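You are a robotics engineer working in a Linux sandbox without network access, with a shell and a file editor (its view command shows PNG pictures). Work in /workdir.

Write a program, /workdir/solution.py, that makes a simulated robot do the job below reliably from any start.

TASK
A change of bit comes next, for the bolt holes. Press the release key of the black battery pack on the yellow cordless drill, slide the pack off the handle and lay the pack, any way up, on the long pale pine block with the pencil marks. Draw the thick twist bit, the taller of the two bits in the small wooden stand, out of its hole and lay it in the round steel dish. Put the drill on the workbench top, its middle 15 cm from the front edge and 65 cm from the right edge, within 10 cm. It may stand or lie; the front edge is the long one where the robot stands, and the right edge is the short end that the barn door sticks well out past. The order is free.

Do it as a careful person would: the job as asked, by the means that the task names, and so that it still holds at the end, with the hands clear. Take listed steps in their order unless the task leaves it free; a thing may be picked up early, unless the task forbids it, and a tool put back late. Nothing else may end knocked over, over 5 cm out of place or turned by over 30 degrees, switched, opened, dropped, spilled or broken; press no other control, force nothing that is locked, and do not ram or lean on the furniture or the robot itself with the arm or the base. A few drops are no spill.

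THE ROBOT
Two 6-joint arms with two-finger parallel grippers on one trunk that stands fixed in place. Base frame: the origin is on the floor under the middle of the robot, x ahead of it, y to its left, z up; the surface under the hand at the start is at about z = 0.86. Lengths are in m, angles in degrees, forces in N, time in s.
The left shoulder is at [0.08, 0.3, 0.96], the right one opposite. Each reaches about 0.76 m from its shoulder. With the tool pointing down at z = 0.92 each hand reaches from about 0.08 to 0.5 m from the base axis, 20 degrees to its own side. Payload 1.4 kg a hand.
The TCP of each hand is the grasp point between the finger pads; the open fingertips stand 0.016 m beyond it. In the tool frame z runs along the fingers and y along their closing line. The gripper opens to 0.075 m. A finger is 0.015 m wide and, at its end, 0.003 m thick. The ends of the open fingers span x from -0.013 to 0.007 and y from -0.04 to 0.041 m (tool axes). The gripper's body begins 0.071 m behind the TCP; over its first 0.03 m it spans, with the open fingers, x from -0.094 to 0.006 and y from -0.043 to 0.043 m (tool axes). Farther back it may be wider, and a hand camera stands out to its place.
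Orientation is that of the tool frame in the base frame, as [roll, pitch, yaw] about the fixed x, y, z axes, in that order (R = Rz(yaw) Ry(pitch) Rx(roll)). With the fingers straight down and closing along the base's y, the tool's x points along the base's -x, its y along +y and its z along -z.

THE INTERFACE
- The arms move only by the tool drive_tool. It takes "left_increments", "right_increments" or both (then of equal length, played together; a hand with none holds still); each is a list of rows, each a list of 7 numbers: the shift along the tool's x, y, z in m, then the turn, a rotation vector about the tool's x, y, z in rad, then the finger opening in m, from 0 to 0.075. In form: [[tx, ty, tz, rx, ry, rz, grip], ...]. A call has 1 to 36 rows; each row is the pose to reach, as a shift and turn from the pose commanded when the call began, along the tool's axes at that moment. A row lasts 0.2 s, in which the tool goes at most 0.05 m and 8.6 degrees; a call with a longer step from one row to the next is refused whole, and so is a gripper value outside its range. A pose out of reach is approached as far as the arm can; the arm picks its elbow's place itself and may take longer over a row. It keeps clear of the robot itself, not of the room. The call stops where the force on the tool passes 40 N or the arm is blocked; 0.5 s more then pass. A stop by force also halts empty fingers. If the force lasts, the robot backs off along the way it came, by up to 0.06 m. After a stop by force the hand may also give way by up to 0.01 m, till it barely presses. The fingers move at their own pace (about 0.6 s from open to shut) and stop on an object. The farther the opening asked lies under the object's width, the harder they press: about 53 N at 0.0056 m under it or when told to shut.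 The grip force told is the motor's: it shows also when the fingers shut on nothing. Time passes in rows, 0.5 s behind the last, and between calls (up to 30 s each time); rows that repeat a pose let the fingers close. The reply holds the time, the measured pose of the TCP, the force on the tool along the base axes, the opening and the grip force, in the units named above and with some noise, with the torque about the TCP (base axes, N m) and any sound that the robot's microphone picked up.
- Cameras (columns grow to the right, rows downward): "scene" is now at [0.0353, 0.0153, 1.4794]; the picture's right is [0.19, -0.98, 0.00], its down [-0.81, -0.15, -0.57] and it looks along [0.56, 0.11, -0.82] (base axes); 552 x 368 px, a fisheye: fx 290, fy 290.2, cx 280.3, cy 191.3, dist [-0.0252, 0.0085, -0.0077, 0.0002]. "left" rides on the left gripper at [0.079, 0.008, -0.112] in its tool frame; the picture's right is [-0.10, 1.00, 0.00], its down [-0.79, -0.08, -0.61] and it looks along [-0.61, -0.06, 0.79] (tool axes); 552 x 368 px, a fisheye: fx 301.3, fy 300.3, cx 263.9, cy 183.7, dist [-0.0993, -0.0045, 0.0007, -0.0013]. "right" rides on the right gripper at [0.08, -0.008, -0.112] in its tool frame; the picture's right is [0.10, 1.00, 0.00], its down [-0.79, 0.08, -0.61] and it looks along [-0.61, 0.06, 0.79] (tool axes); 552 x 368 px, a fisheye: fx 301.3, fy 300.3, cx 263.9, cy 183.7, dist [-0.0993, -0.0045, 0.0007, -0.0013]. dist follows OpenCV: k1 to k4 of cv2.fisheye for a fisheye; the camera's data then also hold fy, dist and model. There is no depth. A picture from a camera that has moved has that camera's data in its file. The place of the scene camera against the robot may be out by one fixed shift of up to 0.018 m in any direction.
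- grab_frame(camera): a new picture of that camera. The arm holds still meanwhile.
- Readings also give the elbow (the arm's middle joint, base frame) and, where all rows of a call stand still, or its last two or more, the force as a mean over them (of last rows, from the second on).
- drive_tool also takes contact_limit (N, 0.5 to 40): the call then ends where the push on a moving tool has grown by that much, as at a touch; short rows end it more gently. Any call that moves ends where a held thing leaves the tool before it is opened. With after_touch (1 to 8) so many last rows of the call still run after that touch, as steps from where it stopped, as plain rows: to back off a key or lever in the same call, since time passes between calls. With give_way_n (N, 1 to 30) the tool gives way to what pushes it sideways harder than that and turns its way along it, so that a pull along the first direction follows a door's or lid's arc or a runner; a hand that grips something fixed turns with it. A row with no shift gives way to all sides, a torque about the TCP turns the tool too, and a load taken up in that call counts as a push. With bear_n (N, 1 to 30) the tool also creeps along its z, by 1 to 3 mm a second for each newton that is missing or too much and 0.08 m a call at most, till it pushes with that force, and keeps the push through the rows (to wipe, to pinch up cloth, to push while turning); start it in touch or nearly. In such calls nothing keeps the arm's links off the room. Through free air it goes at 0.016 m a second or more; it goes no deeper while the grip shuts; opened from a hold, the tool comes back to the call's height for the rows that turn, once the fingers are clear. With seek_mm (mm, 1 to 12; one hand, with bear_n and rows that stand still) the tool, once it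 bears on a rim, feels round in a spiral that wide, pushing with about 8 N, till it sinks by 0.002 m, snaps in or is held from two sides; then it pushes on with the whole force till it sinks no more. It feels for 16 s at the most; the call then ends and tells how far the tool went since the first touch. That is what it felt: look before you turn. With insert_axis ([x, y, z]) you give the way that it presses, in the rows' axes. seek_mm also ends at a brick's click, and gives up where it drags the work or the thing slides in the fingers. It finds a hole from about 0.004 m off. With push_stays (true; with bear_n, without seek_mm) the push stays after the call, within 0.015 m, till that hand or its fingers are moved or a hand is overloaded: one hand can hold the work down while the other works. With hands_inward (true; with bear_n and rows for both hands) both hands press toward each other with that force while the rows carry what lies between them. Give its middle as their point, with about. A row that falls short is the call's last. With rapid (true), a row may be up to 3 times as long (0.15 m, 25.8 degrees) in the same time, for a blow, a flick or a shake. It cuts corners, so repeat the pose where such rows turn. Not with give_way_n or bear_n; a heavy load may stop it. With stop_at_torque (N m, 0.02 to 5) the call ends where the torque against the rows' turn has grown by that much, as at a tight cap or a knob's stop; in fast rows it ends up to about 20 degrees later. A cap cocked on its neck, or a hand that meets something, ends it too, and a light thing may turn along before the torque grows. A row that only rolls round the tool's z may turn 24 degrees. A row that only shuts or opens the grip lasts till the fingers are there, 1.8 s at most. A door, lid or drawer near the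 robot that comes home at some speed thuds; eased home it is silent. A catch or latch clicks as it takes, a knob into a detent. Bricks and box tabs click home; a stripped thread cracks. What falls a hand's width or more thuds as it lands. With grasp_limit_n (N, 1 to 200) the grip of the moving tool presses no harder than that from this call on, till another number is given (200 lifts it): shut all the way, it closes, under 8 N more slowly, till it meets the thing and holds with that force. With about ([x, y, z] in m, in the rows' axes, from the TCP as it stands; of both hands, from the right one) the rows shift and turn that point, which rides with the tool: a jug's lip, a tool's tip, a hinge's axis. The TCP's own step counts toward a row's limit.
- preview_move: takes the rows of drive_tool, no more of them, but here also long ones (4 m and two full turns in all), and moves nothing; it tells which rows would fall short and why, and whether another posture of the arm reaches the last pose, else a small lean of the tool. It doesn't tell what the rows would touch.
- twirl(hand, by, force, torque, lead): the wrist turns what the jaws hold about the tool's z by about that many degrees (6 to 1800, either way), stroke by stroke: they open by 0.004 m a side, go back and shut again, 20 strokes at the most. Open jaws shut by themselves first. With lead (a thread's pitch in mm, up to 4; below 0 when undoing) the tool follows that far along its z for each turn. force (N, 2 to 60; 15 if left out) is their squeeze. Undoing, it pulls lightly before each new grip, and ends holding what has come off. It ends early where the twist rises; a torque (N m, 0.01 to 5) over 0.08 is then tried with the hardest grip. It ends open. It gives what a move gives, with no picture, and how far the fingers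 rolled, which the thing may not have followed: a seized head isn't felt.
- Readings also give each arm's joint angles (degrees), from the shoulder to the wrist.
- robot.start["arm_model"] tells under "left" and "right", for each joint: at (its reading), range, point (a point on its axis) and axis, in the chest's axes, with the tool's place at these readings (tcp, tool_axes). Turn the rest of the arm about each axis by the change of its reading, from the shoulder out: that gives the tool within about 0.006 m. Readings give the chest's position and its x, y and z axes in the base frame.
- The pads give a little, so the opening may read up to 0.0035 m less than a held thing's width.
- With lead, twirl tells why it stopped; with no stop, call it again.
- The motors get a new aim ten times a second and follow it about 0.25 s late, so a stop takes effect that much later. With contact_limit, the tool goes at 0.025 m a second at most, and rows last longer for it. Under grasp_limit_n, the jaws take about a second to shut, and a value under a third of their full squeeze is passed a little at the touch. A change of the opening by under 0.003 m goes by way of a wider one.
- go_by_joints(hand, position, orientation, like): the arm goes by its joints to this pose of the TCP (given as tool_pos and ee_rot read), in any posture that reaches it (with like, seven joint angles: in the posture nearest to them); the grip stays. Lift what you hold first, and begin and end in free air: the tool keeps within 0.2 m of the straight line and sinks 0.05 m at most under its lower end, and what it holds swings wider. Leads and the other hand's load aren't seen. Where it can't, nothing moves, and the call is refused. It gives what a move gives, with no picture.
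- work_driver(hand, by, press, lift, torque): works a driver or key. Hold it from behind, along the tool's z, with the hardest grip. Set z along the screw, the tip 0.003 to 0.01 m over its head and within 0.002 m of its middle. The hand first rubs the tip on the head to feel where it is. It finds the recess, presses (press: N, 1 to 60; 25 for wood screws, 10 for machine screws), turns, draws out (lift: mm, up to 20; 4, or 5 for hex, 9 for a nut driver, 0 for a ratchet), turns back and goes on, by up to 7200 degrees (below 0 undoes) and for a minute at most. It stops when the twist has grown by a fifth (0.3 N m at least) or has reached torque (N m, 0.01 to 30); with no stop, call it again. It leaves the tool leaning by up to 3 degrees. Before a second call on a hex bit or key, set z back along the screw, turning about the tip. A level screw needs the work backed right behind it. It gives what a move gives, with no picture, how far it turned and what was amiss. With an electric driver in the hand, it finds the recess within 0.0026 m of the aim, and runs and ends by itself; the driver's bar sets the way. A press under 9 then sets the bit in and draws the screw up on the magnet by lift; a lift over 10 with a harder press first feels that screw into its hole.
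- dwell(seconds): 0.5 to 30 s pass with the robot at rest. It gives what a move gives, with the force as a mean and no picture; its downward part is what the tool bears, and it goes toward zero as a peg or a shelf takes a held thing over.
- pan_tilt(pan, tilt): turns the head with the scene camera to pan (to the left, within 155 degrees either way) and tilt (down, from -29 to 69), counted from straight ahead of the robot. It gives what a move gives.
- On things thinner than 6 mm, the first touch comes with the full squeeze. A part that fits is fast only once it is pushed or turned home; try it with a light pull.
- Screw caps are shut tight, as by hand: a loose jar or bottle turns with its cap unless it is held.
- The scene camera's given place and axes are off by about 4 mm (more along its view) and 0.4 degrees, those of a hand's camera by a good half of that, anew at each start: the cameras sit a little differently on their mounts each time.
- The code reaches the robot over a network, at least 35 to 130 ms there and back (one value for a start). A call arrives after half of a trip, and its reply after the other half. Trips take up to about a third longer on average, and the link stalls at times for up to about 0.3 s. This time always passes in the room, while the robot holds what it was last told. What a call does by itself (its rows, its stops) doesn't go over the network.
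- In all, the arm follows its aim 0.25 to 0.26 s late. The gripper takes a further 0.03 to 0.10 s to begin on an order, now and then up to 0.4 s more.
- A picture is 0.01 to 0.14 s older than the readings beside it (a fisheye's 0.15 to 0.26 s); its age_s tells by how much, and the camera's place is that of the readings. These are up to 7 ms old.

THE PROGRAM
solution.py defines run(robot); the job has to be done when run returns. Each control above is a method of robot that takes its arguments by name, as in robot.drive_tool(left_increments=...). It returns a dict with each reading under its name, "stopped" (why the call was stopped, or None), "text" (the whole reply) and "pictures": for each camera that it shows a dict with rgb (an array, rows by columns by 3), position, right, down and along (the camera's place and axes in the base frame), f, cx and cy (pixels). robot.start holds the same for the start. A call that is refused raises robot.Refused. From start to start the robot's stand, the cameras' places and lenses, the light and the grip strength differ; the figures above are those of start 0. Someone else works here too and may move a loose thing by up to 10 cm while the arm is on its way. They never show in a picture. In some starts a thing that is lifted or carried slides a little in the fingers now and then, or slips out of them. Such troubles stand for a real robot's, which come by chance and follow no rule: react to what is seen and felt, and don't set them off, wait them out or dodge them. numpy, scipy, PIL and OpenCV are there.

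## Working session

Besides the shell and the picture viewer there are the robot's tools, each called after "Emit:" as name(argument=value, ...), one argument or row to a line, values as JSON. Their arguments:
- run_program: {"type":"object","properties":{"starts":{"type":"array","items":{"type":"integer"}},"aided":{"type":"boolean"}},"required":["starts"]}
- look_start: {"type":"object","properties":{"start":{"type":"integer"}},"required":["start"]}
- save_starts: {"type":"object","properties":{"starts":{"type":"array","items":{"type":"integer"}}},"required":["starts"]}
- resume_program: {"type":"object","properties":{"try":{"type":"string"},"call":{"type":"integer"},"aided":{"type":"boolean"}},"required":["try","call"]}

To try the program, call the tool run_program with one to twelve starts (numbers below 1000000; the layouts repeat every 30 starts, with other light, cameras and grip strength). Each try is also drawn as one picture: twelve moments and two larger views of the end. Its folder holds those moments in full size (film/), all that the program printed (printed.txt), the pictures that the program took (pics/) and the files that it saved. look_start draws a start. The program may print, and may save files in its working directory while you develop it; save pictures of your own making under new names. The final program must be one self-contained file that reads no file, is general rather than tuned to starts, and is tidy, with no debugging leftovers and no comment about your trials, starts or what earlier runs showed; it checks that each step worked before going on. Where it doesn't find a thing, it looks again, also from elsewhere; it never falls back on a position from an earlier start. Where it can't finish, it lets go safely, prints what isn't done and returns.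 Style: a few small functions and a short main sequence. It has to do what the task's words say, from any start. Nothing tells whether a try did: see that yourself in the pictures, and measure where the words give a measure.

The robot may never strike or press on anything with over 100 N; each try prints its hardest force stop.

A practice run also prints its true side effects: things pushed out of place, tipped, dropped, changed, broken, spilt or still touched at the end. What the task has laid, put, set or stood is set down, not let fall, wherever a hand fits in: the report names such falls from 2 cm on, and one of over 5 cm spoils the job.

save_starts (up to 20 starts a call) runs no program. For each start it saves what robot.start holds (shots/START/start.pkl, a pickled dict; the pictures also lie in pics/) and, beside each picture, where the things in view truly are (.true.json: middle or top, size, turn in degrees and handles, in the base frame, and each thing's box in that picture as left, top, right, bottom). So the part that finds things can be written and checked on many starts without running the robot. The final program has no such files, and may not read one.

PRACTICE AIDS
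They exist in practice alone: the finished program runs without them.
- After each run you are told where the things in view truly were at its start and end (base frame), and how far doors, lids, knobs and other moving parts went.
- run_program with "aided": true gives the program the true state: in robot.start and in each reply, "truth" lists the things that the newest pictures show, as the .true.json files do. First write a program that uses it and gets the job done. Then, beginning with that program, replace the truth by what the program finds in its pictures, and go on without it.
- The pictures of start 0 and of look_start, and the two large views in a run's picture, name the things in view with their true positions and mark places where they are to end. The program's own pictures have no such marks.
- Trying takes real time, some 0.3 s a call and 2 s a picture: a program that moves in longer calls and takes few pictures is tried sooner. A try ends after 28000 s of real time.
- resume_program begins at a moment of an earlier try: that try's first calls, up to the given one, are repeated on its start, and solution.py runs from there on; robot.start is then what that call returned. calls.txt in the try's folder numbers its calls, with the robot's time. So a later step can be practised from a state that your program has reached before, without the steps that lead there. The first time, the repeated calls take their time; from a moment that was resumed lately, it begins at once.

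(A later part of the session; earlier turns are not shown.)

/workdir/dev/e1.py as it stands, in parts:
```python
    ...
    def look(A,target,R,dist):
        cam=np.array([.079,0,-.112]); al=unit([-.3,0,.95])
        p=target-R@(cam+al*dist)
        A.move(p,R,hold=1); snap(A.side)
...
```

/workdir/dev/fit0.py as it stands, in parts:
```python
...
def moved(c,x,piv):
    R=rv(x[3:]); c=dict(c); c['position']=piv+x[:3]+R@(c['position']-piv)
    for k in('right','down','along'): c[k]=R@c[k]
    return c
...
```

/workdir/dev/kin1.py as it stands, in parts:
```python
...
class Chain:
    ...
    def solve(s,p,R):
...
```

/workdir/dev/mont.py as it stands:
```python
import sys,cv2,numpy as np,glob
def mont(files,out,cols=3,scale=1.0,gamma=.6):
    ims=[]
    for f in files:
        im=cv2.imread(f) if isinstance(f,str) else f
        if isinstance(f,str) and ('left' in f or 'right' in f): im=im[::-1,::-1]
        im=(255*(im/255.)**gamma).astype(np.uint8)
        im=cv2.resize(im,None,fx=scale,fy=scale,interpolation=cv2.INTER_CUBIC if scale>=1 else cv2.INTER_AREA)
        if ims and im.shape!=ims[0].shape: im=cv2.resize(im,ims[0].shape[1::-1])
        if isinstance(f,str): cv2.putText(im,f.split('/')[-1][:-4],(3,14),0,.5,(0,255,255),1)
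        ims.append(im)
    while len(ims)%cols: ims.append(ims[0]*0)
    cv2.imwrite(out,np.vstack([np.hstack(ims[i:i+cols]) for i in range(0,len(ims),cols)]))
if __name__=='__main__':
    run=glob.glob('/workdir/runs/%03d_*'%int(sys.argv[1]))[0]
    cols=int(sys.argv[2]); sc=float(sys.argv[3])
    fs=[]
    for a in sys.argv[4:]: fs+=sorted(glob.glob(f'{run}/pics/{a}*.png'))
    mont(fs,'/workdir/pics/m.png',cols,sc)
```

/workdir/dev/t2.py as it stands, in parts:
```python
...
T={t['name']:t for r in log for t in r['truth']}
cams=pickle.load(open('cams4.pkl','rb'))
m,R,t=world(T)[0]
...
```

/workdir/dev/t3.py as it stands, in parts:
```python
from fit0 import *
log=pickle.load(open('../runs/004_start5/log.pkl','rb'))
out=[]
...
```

```bash
mkdir -p /workdir/src; cd /workdir/src; cat > a_geom.py <<'EOF'
"""Takes the pack off the cordless drill, lays the thick bit in the dish and puts the drill in its place.

Things are found by fitting simple solid models to the edges in the pictures: the scene camera tells
where they are, and the hand's camera tells where the hand truly is against them. The arms are soft,
so loads and pushes are made by aiming beyond the pose that is wanted.
"""
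import itertools

import cv2
import numpy as np
from scipy.spatial import ConvexHull
from scipy.spatial.transform import Rotation

BENCH_Z = 0.86
X, Y, Z = np.eye(3)
norm, inv = np.linalg.norm, np.linalg.inv
rng = np.random.default_rng(0)


class Trouble(Exception):
    """A step did not work out; it may be tried again after a new look."""


# ---------------------------------------------------------------- poses (4 x 4 matrices)

def unit(v):
    return v / (norm(v, axis=-1, keepdims=True) + 1e-12)


def shift(offset):
    pose = np.eye(4)
    pose[:3, 3] = offset
    return pose


def spin(vector):
    pose = np.eye(4)
    pose[:3, :3] = cv2.Rodrigues(np.asarray(vector, float))[0]
    return pose


def turn(axis, degrees):
    return spin(axis * np.radians(degrees))


def place(pose, points):
    return np.asarray(points) @ pose[:3, :3].T + pose[:3, 3]


def nudge(pose, step):
    """The pose shifted by step[:3] and turned about its own origin by step[3:], in base axes."""
    moved = spin(step[3:]) @ pose
    moved[:3, 3] = pose[:3, 3] + step[:3]
    return moved


def step_between(start, end):
    rotation = Rotation.from_matrix(end[:3, :3] @ start[:3, :3].T)
    return np.r_[end[:3, 3] - start[:3, 3], rotation.as_rotvec()]


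def distance(start, end):
    return norm(end[:3, 3] - start[:3, 3])


EOF
cat > b_shapes.py <<'EOF'
# ---------------------------------------------------------------- shapes of the things

class Solid:
    """A convex piece of one colour."""

    def __init__(self, corners, colour):
        self.corners, self.colour = np.array(corners, float), colour
        self.middle = self.corners.mean(0)
        hull = ConvexHull(self.corners)
        self.faces = hull.equations
        self.planes = np.unique(self.faces.round(5), axis=0)
        self.edges = np.array([(ends[k - 1], ends[k - 2], face, others[k])
                               for face, (ends, others) in enumerate(zip(hull.simplices, hull.neighbors))
                               for k in range(3) if others[k] > face])

    def rim(self, eye, spacing):
        """Points on the outline as seen from eye, and their outward normals."""
        facing = self.faces @ np.r_[eye, 1] > 0
        edges = self.edges[facing[self.edges[:, 2]] != facing[self.edges[:, 3]]]
        starts = self.corners[edges[:, 0]]
        runs = self.corners[edges[:, 1]] - starts
        lengths = norm(runs, axis=1)
        marks = np.arange(spacing / 2, lengths.sum() - 1e-9, spacing)
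        which = np.searchsorted(lengths.cumsum(), marks)
        points = starts[which] + unit(runs[which]) * (lengths.cumsum()[which] - marks)[:, None]
        normals = unit(np.cross(runs[which], points - eye))
        return points, normals * np.sign(((points - self.middle) * normals).sum(1))[:, None]

    def entry(self, eye, points):
        """Where the sight lines enter, as a share of the way to their points (inf for a miss)."""
        slopes = (points - eye) @ self.planes[:, :3].T + 1e-12
        shares = -(self.planes @ np.r_[eye, 1]) / slopes
        enter = np.where(slopes < 0, shares, -np.inf).max(1)
        leave = np.where(slopes > 0, shares, np.inf).min(1)
        return np.where((enter < leave) & (leave > 0), enter, np.inf)

    def gap(self, points):
        return (points @ self.planes[:, :3].T + self.planes[:, 3]).max(-1)


def box(xs, ys, zs, colour):
    return Solid(list(itertools.product(xs, ys, zs)), colour)


RING = [(np.cos(a), np.sin(a)) for a in np.arange(20) * np.pi / 10]


def turned(profile, colour, y=0.0):
    """A round piece about an upright axis; the profile lists (height, radius)."""
    return Solid([(r * c, y + r * s, z) for z, r in profile for c, s in RING], colour)


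def handle_piece(*stations):
    """A length of the drill's oval handle through the (y, z) stations."""
    return Solid([(0.017 * c, y, z + 0.0235 * s) for y, z in stations for c, s in RING], "dark")


# The drill and its pack share one frame: y runs from the head to the pack and z toward the chuck,
# which is also the way that the pack slides off.
HEAD_Y = -0.072
DRILL_MIDDLE = np.array([0, 0, 0.058])
DRILL = [
    turned([(0.015, 0.03), (0.091, 0.03)], "yellow", HEAD_Y),                  # motor
    turned([(0, 0.022), (0.008, 0.028), (0.015, 0.0295)], "dark", HEAD_Y),     # end cap
    turned([(0.091, 0.028), (0.121, 0.025)], "steel", HEAD_Y),                 # gearbox
    turned([(0.121, 0.025), (0.144, 0.025)], "dark", HEAD_Y),                  # collar
    turned([(0.15, 0.021), (0.19, 0.021), (0.205, 0.013)], "dark", HEAD_Y),    # chuck
    turned([(0.205, 0.005), (0.245, 0.005)], "steel", HEAD_Y),                 # bit in the chuck
    turned([(0.244, 0.0175), (0.258, 0.0175)], "steel", HEAD_Y),
    box((-0.014, 0.014), (-0.047, -0.026), (0.07, 0.095), "yellow"),           # lamp
    box((-0.008, 0.008), (-0.027, -0.003), (0.06, 0.084), "dark"),             # trigger
    handle_piece((-0.045, 0.045), (-0.01, 0.044)),
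    handle_piece((-0.01, 0.044), (0.055, 0.03)),
    handle_piece((0.055, 0.03), (0.087, 0.03)),
    box((-0.034, 0.034), (0.087, 0.106), (0.003, 0.098), "dark"),              # foot
]
PACK = [
    box((-0.037, 0.037), (0.106, 0.149), (0.009, 0.122), "dark"),
    box((-0.013, 0.013), (0.097, 0.106), (0.102, 0.12), "dark"),               # release key
]
BLOCK = [box((-0.135, 0.135), (-0.0445, 0.0445), (0, 0.038), "pale")]
BIT = [turned([(-0.065, 0.0048), (0.065, 0.0048)], "steel")]
BIT_SEAT = shift([0, 0.048, 0.073])
STAND = [
    box((-0.03, 0.03), (-0.075, 0.075), (0.033, 0.034), "pale"),
    box((-0.03, 0.03), (-0.075, 0.075), (0, 0.033), "wood"),
    turned([(0.034, 0.002), (0.103, 0.002)], "steel"),                         # the thin bit
]
DISH = [turned([(0.039, 0.075), (0.04, 0.075)], "steel"), turned([(0, 0.056), (0.039, 0.074)], "shade")]
# The bench's origin is the front right corner of its top.
BENCH = [box((0, 0.59), (0, 1.9), (-0.001, 0), "wood"), box((0, 0.59), (0, 1.9), (-0.04, -0.001), "shade")]


def outline(solids, eye, spacing):
    """The visible borders of a shape: points, outward normals, and the number of each one's solid."""
    found = []
    for number, solid in enumerate(solids):
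        points, normals = solid.rim(eye, spacing)
        seen = np.ones(len(points), bool)
        for other in solids:
            if other is not solid:
                seen &= other.entry(eye, points + 0.0015 * normals) > (1e3 if other.colour == solid.colour else 1)
        found.append((points[seen], normals[seen], np.full(seen.sum(), number)))
    return [np.concatenate(column) for column in zip(*found)]


class Thing:
    """A shape with its pose, and the ways in which it can rest on the bench."""

    def __init__(self, name, solids, rests=(np.eye(4),)):
        self.name, self.solids, self.rests, self.pose = name, solids, rests, None

    def corners(self, pose):
        return place(pose, np.vstack([solid.corners for solid in self.solids]))

    def gap(self, points):
        """About how far these points of the room are from the thing."""
        local = place(inv(self.pose), points)
        return np.min([solid.gap(local) for solid in self.solids], axis=0)

    def borders(self, pose, eye):
        """Outline points and normals in the base frame, some six pixels apart."""
        local = place(inv(pose), eye)
        points, normals, _ = outline(self.solids, local, 0.02 * norm(local - self.solids[0].middle))
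        return place(pose, points), normals @ pose[:3, :3].T


EOF
cat > c_vision.py <<'EOF'
# ---------------------------------------------------------------- pictures

class View:
    """One picture with its camera, prepared for matching outlines."""

    DIRECTIONS = 12

    def __init__(self, picture):
        self.picture = picture
        self.camera = shift(picture["position"])
        self.camera[:3, :3] = np.column_stack([picture["right"], picture["down"], picture["along"]])
        self.tones = cv2.GaussianBlur(np.log(picture["rgb"].astype(np.float32) + 20), (0, 0), 0.9)
        across, down = cv2.Sobel(self.tones, -1, 1, 0), cv2.Sobel(self.tones, -1, 0, 1)
        self.slopes = np.dstack([(across ** 2 - down ** 2).sum(2), 2 * (across * down).sum(2)])
        self.grain = np.median(norm(self.slopes, axis=2))
        rows, columns = np.indices(self.tones.shape[:2])
        self.hidden = (np.hypot(columns - picture["cx"], rows - picture["cy"]) > 0.95 * picture["f"]).astype(np.uint8)
        self.hidden[[0, 1, -2, -1]] = self.hidden[:, [0, 1, -2, -1]] = 1

    def project(self, points, camera=None):
        """The pixels of points, through the fisheye lens."""
        local = place(inv(self.camera if camera is None else camera), points).astype(np.float32)
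        aside = np.hypot(local[..., 0], local[..., 1]) + 1e-9
        angle = np.arctan2(aside, local[..., 2])
        lens = self.picture
        radius = angle * np.polyval(np.float32([*lens["dist"][::-1], 1]), np.minimum(angle, 1.4) ** 2)
        scale, centre = np.float32([lens["f"], lens["fy"]]), np.float32([lens["cx"], lens["cy"]])
        return local[..., :2] * (radius / aside)[..., None] * scale + centre

    def index(self, pixels):
        height, width = self.hidden.shape
        return (np.clip(pixels[..., 1] + 0.5, 0, height - 1).astype(int),
                np.clip(pixels[..., 0] + 0.5, 0, width - 1).astype(int))

    def hide(self, corners):
        """Leaves out what a convex body with these corners covers."""
        pixels = self.project((corners[:, None] + corners[None]).reshape(-1, 3) / 2)
        hull = cv2.convexHull(pixels.round().astype(np.int32))
        cv2.fillConvexPoly(self.hidden, hull, 1)
        cv2.polylines(self.hidden, [hull], True, 1, 9)

    def facing(self, points, normals, camera=None):
        """The angles in the picture of an outline's normals."""
        way = self.project(points + 0.002 * normals, camera) - self.project(points, camera)
        return np.arctan2(way[..., 1], way[..., 0])

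    def contrast(self, slopes, angle):
        """How strong an edge is, in units of the grain, counting only one that faces this angle."""
        size = norm(slopes, axis=-1) + 1e-9
        agreement = (slopes[..., 0] * np.cos(2 * angle) + slopes[..., 1] * np.sin(2 * angle)) / size
        return np.sqrt(size / self.grain), np.maximum(agreement, 0) ** 4

    def edge_maps(self, reach):
        """For each direction, how near (0 to 1) each pixel is to an edge, out to reach pixels."""
        disc = cv2.getStructuringElement(cv2.MORPH_ELLIPSE, (reach + 1, reach + 1))
        maps = []
        for k in range(self.DIRECTIONS):
            size, agreement = self.contrast(self.slopes, k * np.pi / self.DIRECTIONS)
            near = cv2.GaussianBlur(cv2.dilate(np.float32(agreement * size / (size + 5)), disc), (0, 0), 0.5 * reach)
            maps.append(np.where(self.hidden, near.mean(), near))
        return np.array(maps)

    def match(self, maps, pixels, angles):
        """The mean nearness to edges for each of many placings of one outline."""
        direction = np.round(angles * self.DIRECTIONS / np.pi).astype(int) % self.DIRECTIONS
        return maps[(direction, *self.index(pixels))].mean(-1)

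    def nearest_edges(self, camera, points, normals, reach):
        """For outline points: how many pixels outward the likeliest edge lies, and how sure (0 to 1) it is."""
        steps = np.linspace(-3 * reach, 3 * reach, int(max(6 * reach, 20)) + 1)
        pixel = norm(points - camera[:3, 3], axis=1, keepdims=True) / self.picture["f"]
        lines = self.project(points[:, None] + (normals * pixel)[:, None] * steps[:, None], camera)
        slopes = cv2.remap(self.slopes, lines, None, cv2.INTER_CUBIC)
        size, agreement = self.contrast(slopes, self.facing(points, normals, camera)[:, None])
        peak = (size >= np.roll(size, 1, 1)) & (size > np.roll(size, -1, 1)) & (self.hidden[self.index(lines)] == 0)
        weight = peak * agreement * size ** 2 / (size ** 2 + 9) * np.exp(-0.5 * (steps / reach) ** 2)
        return steps[weight.argmax(1)], weight.max(1)

    def in_sight(self, thing, pose, camera):
        points, normals = thing.borders(pose, camera[:3, 3])
        seen = self.hidden[self.index(self.project(points, camera))] == 0
        return points[seen], normals[seen]

    def support(self, thing, pose, camera):
        """The share of the thing's outline that the picture confirms; 0 if too little of it is in sight."""
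        points, normals = self.in_sight(thing, pose, camera)
        return self.nearest_edges(camera, points, normals, 2)[1].mean() if len(points) >= 8 else 0.0


def pixel_rates(view, camera, points, normals, pivot):
    """How many pixels outward outline points go for each part of a nudge about the pivot."""
    scale = view.picture["f"] / norm(points - camera[:3, 3], axis=1, keepdims=True)
    return np.hstack([normals, np.cross(points - pivot[:3, 3], normals)]) * scale


def align(view, mount, play, guesses, start=None, reaches=(6, 5, 4, 3, 3, 2, 2, 1.5, 1.5, 1.5)):
    """Fits the camera and things to the picture's edges.

    The camera rides on the pose mount, which may be off by play (the spreads of a nudge); guesses lists
    (thing, pose, play). Gives the mount's nudge, the camera and the things' poses.
    """
    spreads = np.concatenate([play] + [guess[2] for guess in guesses])
    steps = np.zeros((len(guesses) + 1, 6))
    steps[0] = 0 if start is None else start
    for reach in (*reaches, None):
        true_mount = nudge(mount, steps[0])
        camera = true_mount @ inv(mount) @ view.camera
        poses = [nudge(guess[1], step) for guess, step in zip(guesses, steps[1:])]
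        if reach is None:
            return steps[0], camera, poses
        matrix, pull = np.eye(len(spreads)), -steps.ravel() / np.maximum(spreads, 1e-9)
        for k, (guess, pose) in enumerate(zip(guesses, poses), 1):
            points, normals = view.in_sight(guess[0], pose, camera)
            if len(points):
                offsets, weights = view.nearest_edges(camera, points, normals, reach)
                rates = np.zeros((len(points), len(spreads)))
                rates[:, :6] = -pixel_rates(view, camera, points, normals, true_mount)
                rates[:, 6 * k:6 * k + 6] = pixel_rates(view, camera, points, normals, pose)
                weighted = (rates * spreads).T * weights / reach ** 2
                matrix += weighted @ (rates * spreads)
                pull += weighted @ offsets
        steps += (np.linalg.solve(matrix, pull) * spreads).reshape(-1, 6)


def rough_nudge(view, mount, play, things):
    """Searches widely for the nudge of the camera's mount that lays the things' outlines on edges."""
    borders = [thing.borders(thing.pose, view.camera[:3, 3]) for thing in things]
    points, normals = (np.vstack(column) for column in zip(*borders))
    angles, pivot = view.facing(points, normals), mount[:3, 3]
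    tries = rng.normal(size=(3000, 6))
    for reach in (10, 4):
        maps = view.edge_maps(reach)
        for _ in range(6):
            steps = tries * play
            seen = (points - pivot - steps[:, None, :3]) @ Rotation.from_rotvec(steps[:, 3:]).as_matrix() + pivot
            scores = view.match(maps, view.project(seen), angles) - 0.001 * (tries ** 2).sum(1)
            best = tries[np.argsort(-scores)[:70]]
            a, b, c = best[rng.integers(len(best), size=(3, 400))]
            tries = np.vstack([best, a + rng.uniform(0.1, 0.7, (400, 1)) * (b - c)])
    return best[0] * play


def colour_maps(view, spots):
    """How well (0 to 1) each pixel suits each colour, judged against the bench's own colour at the spots."""
    index = view.index(view.project(spots))
    tones = view.tones[index][view.hidden[index] == 0]
    warmth = tones[:, 0] - tones[:, 2]
    bench = np.median(tones[warmth >= np.median(warmth)], axis=0)
    bright = (view.tones - bench).mean(2)
    warm = view.tones[..., 0] - view.tones[..., 2] - (bench[0] - bench[2])

    def ramp(values, none, full):
        return np.clip((values - none) / (full - none), 0, 1)

    grey = ramp(warm, -0.15, -0.35)
    maps = {"yellow": ramp(warm, 0.05, 0.3), "dark": grey * ramp(bright, -0.1, -0.4), "steel": grey,
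            "pale": (1 - grey) * ramp(bright, -0.05, 0.3), "wood": 1 - grey, "shade": ramp(bright, 0.1, -0.2)}
    return {name: np.where(view.hidden, 0.3, values) for name, values in maps.items()}


def placings(view, maps, colours, thing, rest, spots):
    """Scores the thing, turned as rest, with the middle of its first solid over each of the spots."""
    offset = -place(rest, thing.solids[0].middle)
    offset[2] = -thing.corners(rest)[:, 2].min()
    pose = shift(spots.mean(0) + offset) @ rest
    eye = place(inv(pose), view.camera[:3, 3])
    points, normals, numbers = outline(thing.solids, eye, 0.06 * np.ptp(thing.corners(rest), axis=0).max())
    inner = 0.7 * points + 0.3 * np.array([solid.middle for solid in thing.solids])[numbers]
    moves = (spots - spots.mean(0))[:, None]
    angles = view.facing(place(pose, points), normals @ pose[:3, :3].T)
    edges = view.match(maps, view.project(place(pose, points) + moves), angles)
    tint = colours[(numbers, *view.index(view.project(place(pose, inner) + moves)))].mean(1)
    best = np.argmax(edges + 0.5 * tint)
    return edges[best] + 0.5 * tint[best], tint[best], shift(moves[best, 0]) @ pose


def search(view, colours, thing, spots, yaws=range(0, 360, 12)):
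    """The thing's likeliest pose over the spots, with how well the edges and the colours bear it out."""
    maps, found = view.edge_maps(2), []
    layers = np.array([colours[solid.colour] for solid in thing.solids])
    likely = cv2.blur(layers[0], (5, 5)) > 0.35
    for rest in thing.rests:
        height = place(rest, thing.solids[0].middle)[2] - thing.corners(rest)[:, 2].min()
        chosen = spots[likely[view.index(view.project(spots + height * Z))]]
        patches = np.floor(chosen[:, :2] / 0.25) @ [100, 1]
        found += [placings(view, maps, layers, thing, turn(Z, yaw) @ rest, chosen[patches == patch])
                  for patch in np.unique(patches) for yaw in yaws]
    results = [(0.0, 0.0, None)]
    for _, tint, pose in sorted(found, key=lambda item: -item[0])[:8]:
        pose = align(view, view.camera, FIXED, [(thing, pose, 5 * ON_BENCH)], reaches=(3, 2, 2, 1.5, 1.5))[2][0]
        results.append((view.support(thing, pose, view.camera), tint, pose))
    return max(results, key=lambda item: item[0] + 0.5 * item[1])


def grid(xs, ys, z, spacing=0.01):
    return np.array(list(itertools.product(np.arange(*xs, spacing), np.arange(*ys, spacing), [z])))


FIXED = np.zeros(6)
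ON_BENCH = np.array([0.004, 0.004, 0, 0, 0, 0.03])


EOF
cd ../dev; cat > load.py <<'EOF'
import glob,pickle,time,json,sys
for _f in sorted(glob.glob('/workdir/src/[a-y]_*.py')): exec(compile(open(_f).read(),_f,'exec'))
from mont import mont
def bright(rgb,s=1,g=.6):
    im=(255*(rgb[...,::-1]/255.)**g).astype(np.uint8)
    return cv2.resize(im,None,fx=s,fy=s,interpolation=cv2.INTER_CUBIC)
def over(im,v,th,pose,cam=None,s=1,col=(0,255,0)):
    cam=v.camera if cam is None else cam
    eye=place(inv(pose),cam[:3,3]); P,_,_=outline(th.solids,eye,.012*norm(eye-th.solids[0].middle)/s)
    for u in (v.project(place(pose,P),cam)+.5)*s-.5: cv2.circle(im,tuple(np.round(u).astype(int).tolist()),0,col,-1)
def seated(): return STAND+[Solid(place(BIT_SEAT,BIT[0].corners),'steel')]
OFF={}
for o,ss in [((0,0),[0,3,6,9,12,15,18]),((-.05,-.05),[1,4,7,10,13,16,19]),((0,-.05),[2,11,14,17,20,21,22,25,26,27]),((-.1,-.15),[5,8,23,24,28,29])]:
    for s in ss: OFF[s]=np.r_[o,0]
def truth(st):
    o=shift(OFF[st%30]); out={}
    for n,so,p in [('drill',DRILL+PACK,shift([.72,.1238,.8585])@turn(X,-1.15)),('block',BLOCK,shift([.51,.39,.86])),('stand',seated(),shift([.58,-.11,.86])),('dish',DISH,shift([.535,-.259,.86])),('bench',BENCH,shift([.4,-.56,.86]))]:
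        out[n]=Thing(n,so); out[n].pose=o@p
    return out
EOF
cat > t8.py <<'EOF'
from load import *
ims=[]
pics=[(st,pickle.load(open(f'../runs/007_start{st}/log.pkl','rb'))[0]['pictures']['scene']) for st in (0,1,2,8)]
pics+=[(st,pickle.load(open(f'../shots/{st}/start.pkl','rb'))['pictures']['scene']) for st in (3,5,6,23,24,28,29,17)]
for st,p in pics:
    v=View(p); T=truth(st); spots=grid((.3,.9),(-.6,.7),.86); col=colour_maps(v,spots); im=bright(p['rgb'],2); o=f'{st}'
    for n,th in T.items():
        t0=time.time()
        if n=='bench': s,t,pose=search(v,col,th,grid((.45,.85),(0,.7),.82,.015),range(-20,21,2))
        else:
            if n=='drill': th.rests=[turn(X,-1.15),turn(Y,90),turn(Y,-90),turn(X,-90)]
            s,t,pose=search(v,col,th,spots)
        if pose is None: o+=f' | {n} none'; continue
        e=step_between(th.pose,pose); o+=f' | {n} {s:.2f} {t:.2f} {e[0]*1000:.0f},{e[1]*1000:.0f},{np.degrees(e[5]):.0f} {time.time()-t0:.1f}s'
        over(im,v,th,pose,s=2)
    print(o); ims.append(im[160:640])
mont(ims[:2],'../pics/m.png',1,1,1)
EOF
python3 t8.py
```

```text
0 | drill 0.39 0.66 -3,-5,-0 4.8s | block 0.76 1.00 -7,-4,0 0.6s | stand 0.40 0.69 238,795,-6 1.4s | dish 0.52 0.86 -2,-4,167 1.0s | bench 0.59 0.62 19,-13,0 0.6s
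1 | drill 0.41 0.68 -3,1,-2 4.3s | block 0.84 1.00 -5,5,180 0.5s | stand 0.40 0.70 245,808,173 1.3s | dish 0.59 0.82 -6,4,21 0.8s | bench 0.58 0.62 10,-1,-0 0.5s
2 | drill 0.41 0.63 -1,-7,-1 4.5s | block 0.78 0.95 -8,-7,0 0.5s | stand 0.41 0.70 240,792,173 1.2s | dish 0.61 0.85 -4,-2,47 0.8s | bench 0.58 0.65 18,-9,0 0.7s
8 | drill 0.44 0.67 -3,14,-2 3.6s | block 0.80 1.00 -3,15,-180 0.6s | stand 0.40 0.70 244,813,-3 1.4s | dish 0.67 0.82 -3,18,60 0.7s | bench 0.57 0.64 10,14,-0 0.5s
3 | drill 0.47 0.62 -7,-3,-1 3.5s | block 0.56 0.56 384,-791,90 0.5s | stand 0.39 0.69 238,793,-8 1.3s | dish 0.51 0.86 -12,-1,146 1.5s | bench 0.57 0.59 65,-5,-0 0.6s
5 | drill 0.43 0.47 -16,6,-3 4.1s | block 0.78 0.97 -21,5,-0 0.6s | stand 0.34 0.73 324,-329,176 1.4s | dish 0.32 0.99 -14,17,-154 1.5s | bench 0.49 0.65 -11,10,-0 0.6s
6 | drill 0.37 0.74 -18,11,2 4.3s | block 0.54 0.62 405,-777,89 0.6s | stand 0.42 0.68 257,801,-9 1.5s | dish 0.48 0.83 12,8,-107 1.9s | bench 0.50 0.63 90,8,-0 0.6s
23 | drill 0.39 0.70 -12,-5,3 5.8s | block 0.77 1.00 -16,-7,-180 0.7s | stand 0.36 0.70 221,781,178 1.5s | dish 0.33 0.87 -2,851,-159 1.5s | bench 0.54 0.61 -2,-8,1 0.6s
24 | drill 0.40 0.49 -19,-3,-4 5.5s | block 0.76 0.99 -13,-7,180 0.7s | stand 0.36 0.64 317,-329,178 1.5s | dish 0.30 0.84 3,854,-59 1.5s | bench 0.56 0.64 -13,10,-0 0.6s
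28 | drill 0.40 0.67 10,2,-2 5.0s | block 0.87 1.00 9,1,-180 0.7s | stand 0.38 0.67 358,-331,179 1.6s | dish 0.40 0.88 22,852,-14 1.5s | bench 0.59 0.66 21,6,0 0.6s
29 | drill 0.40 0.68 11,-7,0 5.2s | block 0.83 1.00 10,-4,180 0.7s | stand 0.33 0.70 4,512,-90 1.6s | dish 0.29 0.98 9,-3,46 1.5s | bench 0.57 0.60 25,-18,0 0.6s
17 | drill 0.41 0.61 7,-7,1 4.9s | block 0.55 0.69 400,-795,90 0.6s | stand 0.43 0.71 240,781,174 1.7s | dish 0.41 0.95 3,-6,167 1.7s | bench 0.52 0.59 82,-20,1 0.8s
```

View /workdir/pics/m.png

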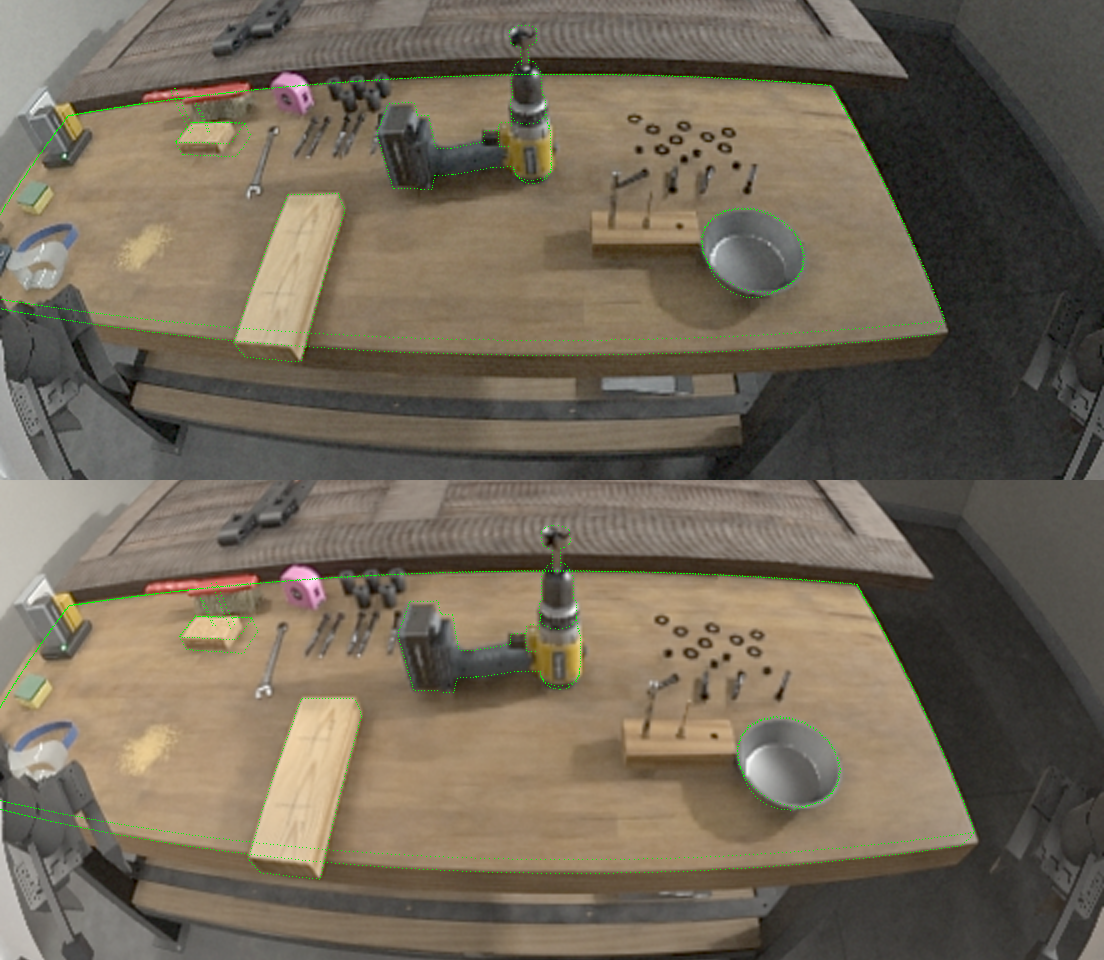

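```bash
cd /workdir/dev; python3 - <<'EOF'
f='../src/b_shapes.py'; s=open(f).read()
s=s.replace("""            if other is not solid:
                seen &= other.entry(eye, points + 0.0015 * normals) > (1e3 if other.colour == solid.colour else 1)
""","""            if other.colour != solid.colour:
                seen &= other.entry(eye, points - 0.0003 * normals) > 1 - 0.001 / norm(solid.middle - eye)
            elif other is not solid:
                seen &= np.isinf(other.entry(eye, points + 0.0015 * normals))
""")
s=s.replace("""def outline(""","""FINGER = np.array([(0.009, 0, 0.015), (0.009, 0.003, 0.015), (-0.007, 0, 0.018), (-0.007, 0.003, 0.018),
                   (0.01, 0, -0.066), (0.008, 0.025, -0.066), (0.008, 0.025, -0.048),
                   (-0.075, 0, -0.07), (-0.075, 0.02, -0.07)])


def hand_hulls(opening):
    \"\"\"The corners of the two fingers and of the gripper's body, in the tool frame.\"\"\"
    body = np.array(list(itertools.product((-0.094, 0.008), (-0.048, 0.048), (-0.11, -0.072))))
    return [(FINGER + Y * opening / 2) * [1, side, 1] for side in (1, -1)] + [body]


def outline(""")
open(f,'w').write(s)
EOF
cat >> load.py <<'EOF'
def rdpose(rd,n):
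    T=shift(rd[n+'_tool_pos']); T[:3,:3]=Rotation.from_euler('xyz',rd[n+'_ee_rot'],degrees=True).as_matrix(); return T
def handview(r):
    (n,c),=r['pictures'].items(); v=View(c); M=rdpose(r['read'],n)
    for h in hand_hulls(r['read'][n+'_opening']): v.hide(place(M,h))
    return n,v,M
EOF
cat > t9.py <<'EOF'
from load import *
res={}
for st in (0,1,2,8):
  log=pickle.load(open(f'../runs/007_start{st}/log.pkl','rb')); T=truth(st); del T['bench']; print(st)
  for i,r in enumerate(log):
    if 'scene' in r['pictures']: continue
    n,v,M=handview(r); t0=time.time(); play=np.r_[[.01]*3,[.045]*3]
    x=rough_nudge(v,M,play,T.values()); t1=time.time()
    x,cam,poses=align(v,M,play,[(t,t.pose,FIXED) for t in T.values()],x)
    res[st,i]=cam
    if st in(0,8): print(' ',i,n,(x[:3]*1000).round(0),np.degrees(x[3:]).round(1),[round(float(v.support(t,t.pose,cam)),2) for t in T.values()],round(t1-t0,1),round(time.time()-t1,1))
pickle.dump(res,open('cal7.pkl','wb'))
EOF
python3 t9.py; cat > t10.py <<'EOF'
from load import *
res=pickle.load(open('cal7.pkl','rb')); ims=[]
for st,i,x0,y0 in [(1,5,150,130),(1,7,200,130),(1,10,40,130),(1,11,120,130)]:
    r=pickle.load(open(f'../runs/007_start{st}/log.pkl','rb'))[i]; n,v,M=handview(r); im=bright(v.picture['rgb'],2.5)
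    for t in truth(st).values(): over(im,v,t,t.pose,res[st,i],2.5)
    ims.append(im[::-1,::-1][int(y0*2.5):,int(x0*2.5):][:590,:820])
mont(ims,'../pics/m.png',2,1,1)
EOF
python3 t10.py
```

```text
0
  2 left [-4.  4.  7.] [-0.5 -1.9 -1.6] [0.3, 0.87, 0.36, 0.0] 0.9 0.1
  3 left [-7.  3.  6.] [-0.3 -1.1 -1.8] [0.41, 0.0, 0.38, 0.09] 0.8 0.1
  4 left [-21.   2.   5.] [-0.6 -1.9  1.9] [0.35, 0.0, 0.0, 0.0] 0.8 0.1
  5 left [-1.  7.  8.] [-0.7 -0.4 -2.6] [0.36, 0.35, 0.45, 0.35] 0.9 0.1
  6 left [-18.  -1.   5.] [-0.8 -1.3 -3.3] [0.36, 0.65, 0.0, 0.0] 1.0 0.2
  7 left [-13.  -5.   8.] [-1.7 -0.  -2.4] [0.35, 0.41, 0.0, 0.0] 1.4 0.2
  8 left [-12.  -6.   8.] [-1.9  0.  -2.4] [0.35, 0.89, 0.0, 0.0] 1.1 0.2
  10 right [5. 1. 5.] [-1.3 -3.6  1.2] [0.28, 0.2, 0.35, 0.61] 0.8 0.2
  11 right [-3.  6. 12.] [-0.4 -3.9  0.5] [0.34, 0.62, 0.44, 0.42] 0.9 0.2
  12 right [-5.  6. 15.] [-0.3 -3.6  0.9] [0.36, 0.47, 0.42, 0.28] 1.1 0.2
1
2
8
  2 left [ 1. -4.  7.] [ 0.5 -3.2  1.1] [0.29, 0.87, 0.38, 0.0] 0.6 0.1
  3 left [-2. -6.  9.] [-0.7 -2.4  1. ] [0.4, 0.0, 0.4, 0.0] 0.8 0.1
  4 left [-11.  -6.   8.] [-2.3 -2.8  1.5] [0.33, 0.0, 0.0, 0.0] 0.9 0.1
  5 left [-1. -5. 10.] [-1.4 -2.   0.5] [0.36, 0.35, 0.4, 0.36] 0.7 0.1
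  6 left [-11.  -4.  12.] [-2.2 -3.   0.2] [0.32, 0.69, 0.0, 0.0] 1.0 0.1
  7 left [-13.  -5.  13.] [-2.5 -2.9 -0.2] [0.37, 0.58, 0.0, 0.0] 0.9 0.1
  8 left [-12.  -7.  13.] [-2.1 -3.1  0.1] [0.35, 0.59, 0.0, 0.0] 1.0 0.1
  10 right [-1.  1.  0.] [-1.1  1.5  4.3] [0.3, 0.19, 0.4, 0.68] 0.6 0.1
  11 right [-5. -4. -1.] [-3.   0.6  3.3] [0.36, 0.64, 0.45, 0.5] 0.8 0.2
  12 right [-5. -4. -5.] [-3.6  0.2  2.7] [0.39, 0.66, 0.47, 0.39] 1.4 0.2
```

View /workdir/pics/m.png

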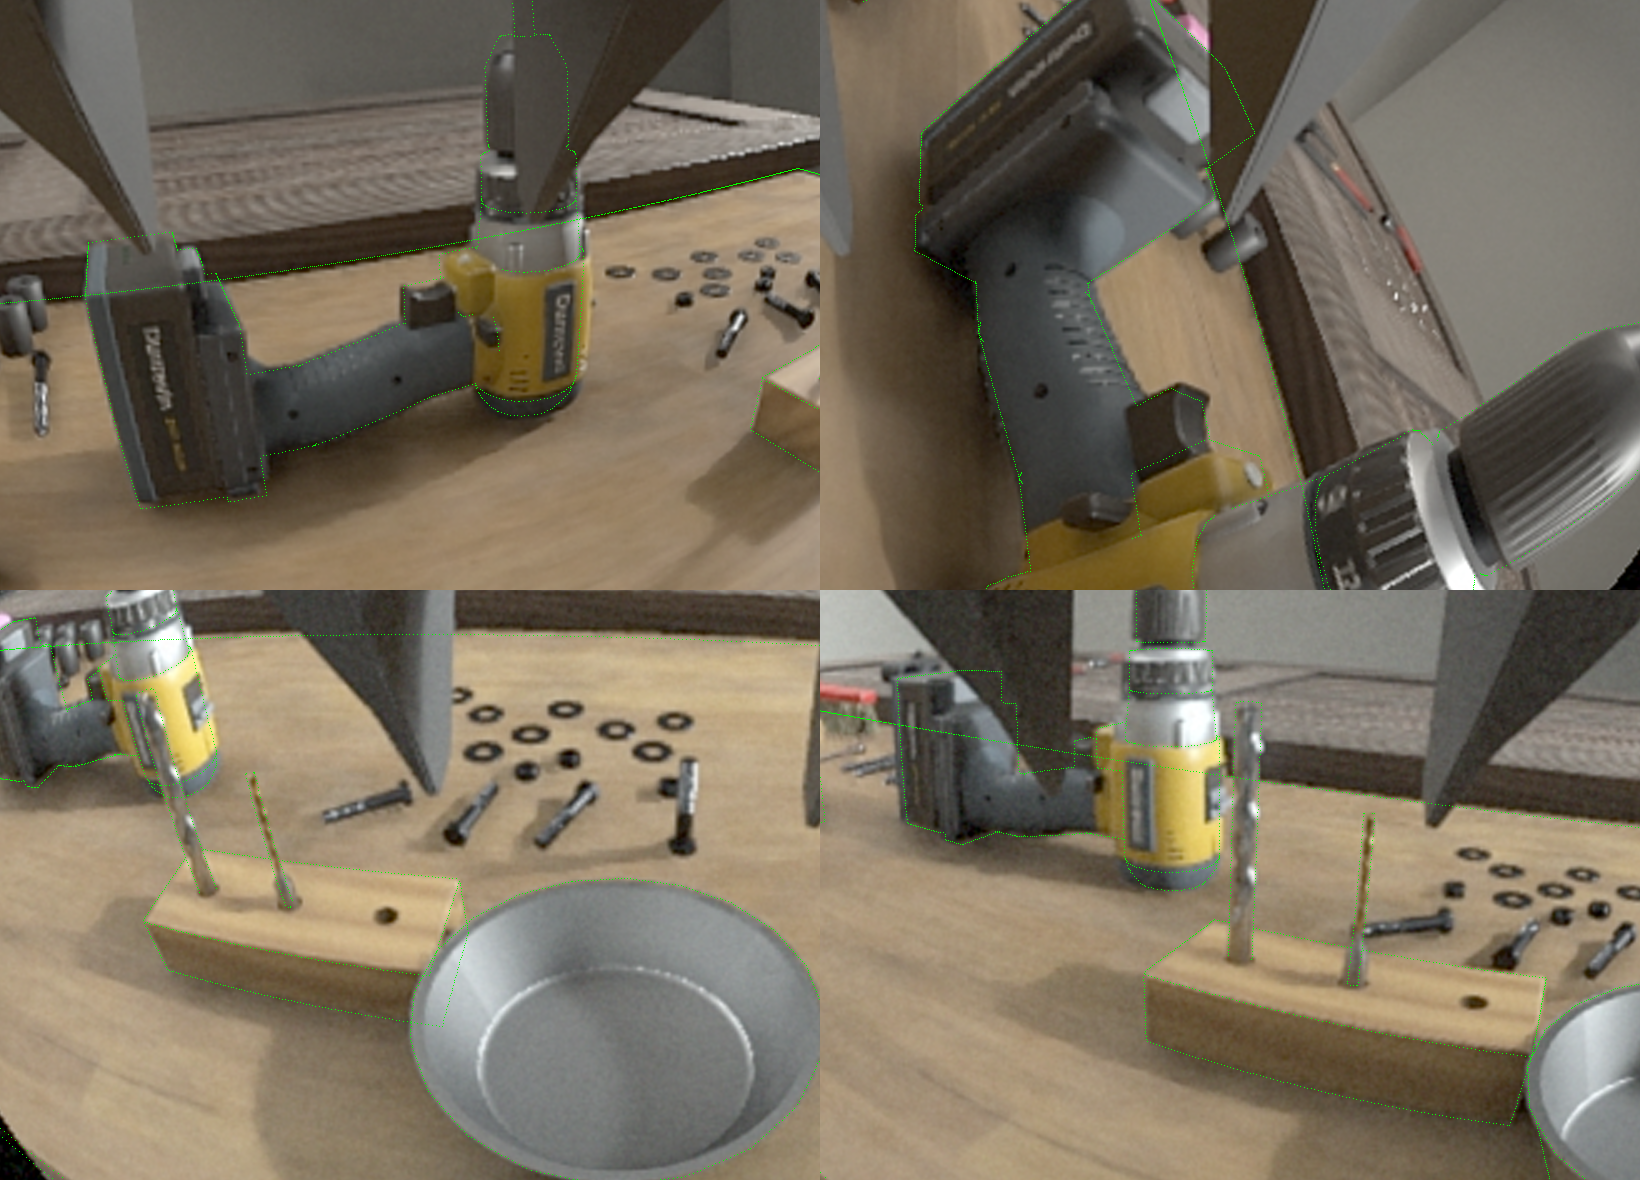

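```bash
cd /workdir/dev; python3 - <<'EOF'
f='../src/b_shapes.py'; s=open(f).read()
s=s.replace('''def box(xs, ys, zs, colour):
    return Solid(list(itertools.product(xs, ys, zs)), colour)
''','''def box(xs, ys, zs, colour, bevel=0.0):
    corners = np.array(list(itertools.product(xs, ys, zs)))
    inward = bevel * np.sign(corners.mean(0) - corners)
    return Solid(np.unique(np.vstack([corners + inward * (1 - axis) for axis in (X, Y, Z)]), axis=0), colour)
''')
s=s.replace('BENCH = [box((0, 0.59), (0, 1.9), (-0.001, 0), "wood"), box((0, 0.59), (0, 1.9), (-0.04, -0.001), "shade")]','BENCH = [box((0, 0.6), (0, 1.9), (-0.001, 0), "wood"), box((0, 0.6), (0, 1.9), (-0.06, -0.001), "shade")]')
s=s.replace("(0, 0.056), (0.039, 0.074)","(0, 0.053), (0.039, 0.072)")
open(f,'w').write(s)
f='../src/c_vision.py'; s=open(f).read()
s=s.replace("""        self.slopes = np.dstack([(across ** 2 - down ** 2).sum(2), 2 * (across * down).sum(2)])
""","""        slopes = np.dstack([(across ** 2 - down ** 2).sum(2), 2 * (across * down).sum(2)])
        self.slopes = cv2.GaussianBlur(slopes, (0, 0), 0.6)
""").replace("np.maximum(agreement, 0) ** 4","np.maximum(agreement, 0) ** 3")
open(f,'w').write(s)
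EOF
cat > t11.py <<'EOF'
from load import *
import re
src='''[turned([(<15>, <30>), (<91>, <30>)], "yellow", HEAD_Y),
    turned([(0, <22>), (0.008, <28>), (0.015, <29>)], "dark", HEAD_Y),
    turned([(0.091, <28>), (0.121, <25>)], "steel", HEAD_Y),
    turned([(<121>, <25>), (<144>, <25>)], "dark", HEAD_Y),
    turned([(<150>, <21>), (<190>, <21>), (<205>, <13>)], "dark", HEAD_Y),
    turned([(0.205, <5>), (0.245, <5>)], "steel", HEAD_Y),
    turned([(<244>, 0.0175), (<258>, 0.0175)], "steel", HEAD_Y),
    box(sym(<14>), (-0.047, <-26>), (<70>, <95>), "yellow", <3>),
    box(sym(<8>), (-0.027, <-3>), (0.06, <84>), "dark"),
    hp(<17>,<23>,(<-37>, <45>), (-0.01, <44>)),
    hp(<17>,<23>,(-0.01, <44>), (0.055, <30>)),
    hp(<17>,<23>,(0.055, <30>), (0.087, <30>)),
    box(sym(<34>), (<87>, 0.106), (<3>, <98>), "dark", <2>),
    box(sym(<37>), (<106>, <149>), (<9>, <122>), "dark", <2>),
    box(sym(<13>), (<97>, 0.108), (<102>, <120>), "dark")]'''
def sym(a): return(-a,a)
def hp(a,b,*st): return Solid([(a*c,y,z+b*s) for y,z in st for c,s in RING],'dark')
lines=[l.strip().rstrip(',') for l in src[1:-1].split('\n')]
P=[[float(x) for x in re.findall(r'<(.*?)>',l)] for l in lines]
def txt(i,p):
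    it=iter(p); return re.sub(r'<.*?>',lambda m:f'{next(it)/1000:.4g}',lines[i])
S=[eval(txt(i,p)) for i,p in enumerate(P)]
res=pickle.load(open('cal7.pkl','rb')); V=[]
for st in (0,1,2,8):
    log=pickle.load(open(f'../runs/007_start{st}/log.pkl','rb'))
    for i in {0:(3,7,12),1:(4,5,8,11),2:(4,6,12),8:(3,5,7)}[st]: V.append([handview(log[i])[1],res[st,i],truth(st)])
log=pickle.load(open('../runs/004_start5/log.pkl','rb')); c4=pickle.load(open('cams4.pkl','rb'))
for i in (2,3,4,6,9):
    v=View(c4[i]); v.hidden=V[0 if i<9 else 2][0].hidden; V.append([v,v.camera,truth(5)])
def score(S):
    th=Thing('d',S); return np.mean([v.support(th,T['drill'].pose,c) for v,c,T in V])
for it in range(3):
    for a in V:
        v,c,T=a; T['drill'].solids=S; v.camera=c
        a[1]=align(v,c,np.r_[[.01]*3,[.04]*3],[(t,t.pose,FIXED) for n,t in T.items() if n!='bench'])[1]
    best=score(S); print(it,best,flush=True)
    for i,p in enumerate(P):
        for j in range(len(p)):
            for d in (1,-1,2,-2) if it==0 else (1,-1):
                q=list(p); q[j]+=d; S2=list(S)
                try: S2[i]=eval(txt(i,q))
                except Exception: continue
                sc=score(S2)
                if sc>best+4e-4: best=sc; p[:]=q; S=S2; break
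print(best); print('\n'.join(txt(i,p) for i,p in enumerate(P)))
EOF
time python3 t11.py
```

```text
0 0.3937376486411453
1 0.43416875182100845
2 0.4611348034898239
0.46853069175801526
turned([(0.018, 0.03), (0.092, 0.032)], "yellow", HEAD_Y)
turned([(0, 0.023), (0.008, 0.029), (0.015, 0.029)], "dark", HEAD_Y)
turned([(0.091, 0.03), (0.121, 0.026)], "steel", HEAD_Y)
turned([(0.119, 0.026), (0.143, 0.024)], "dark", HEAD_Y)
turned([(0.15, 0.021), (0.187, 0.021), (0.204, 0.013)], "dark", HEAD_Y)
turned([(0.205, 0.003), (0.245, 0.006)], "steel", HEAD_Y)
turned([(0.244, 0.0175), (0.259, 0.0175)], "steel", HEAD_Y)
box(sym(0.014), (-0.047, -0.028), (0.068, 0.096), "yellow", 0.003)
box(sym(0.006), (-0.027, -0.001), (0.06, 0.084), "dark")
hp(0.016,0.023,(-0.036, 0.047), (-0.01, 0.044))
hp(0.02,0.025,(-0.01, 0.047), (0.055, 0.031))
hp(0.018,0.024,(0.055, 0.032), (0.087, 0.03))
box(sym(0.035), (0.085, 0.106), (0.004, 0.097), "dark", 0.003)
box(sym(0.037), (0.103, 0.149), (0.009, 0.122), "dark", 0.002)
box(sym(0.013), (0.097, 0.108), (0.103, 0.12), "dark")
real	1m22.793s
user	1m22.765s
sys	0m0.188s
```

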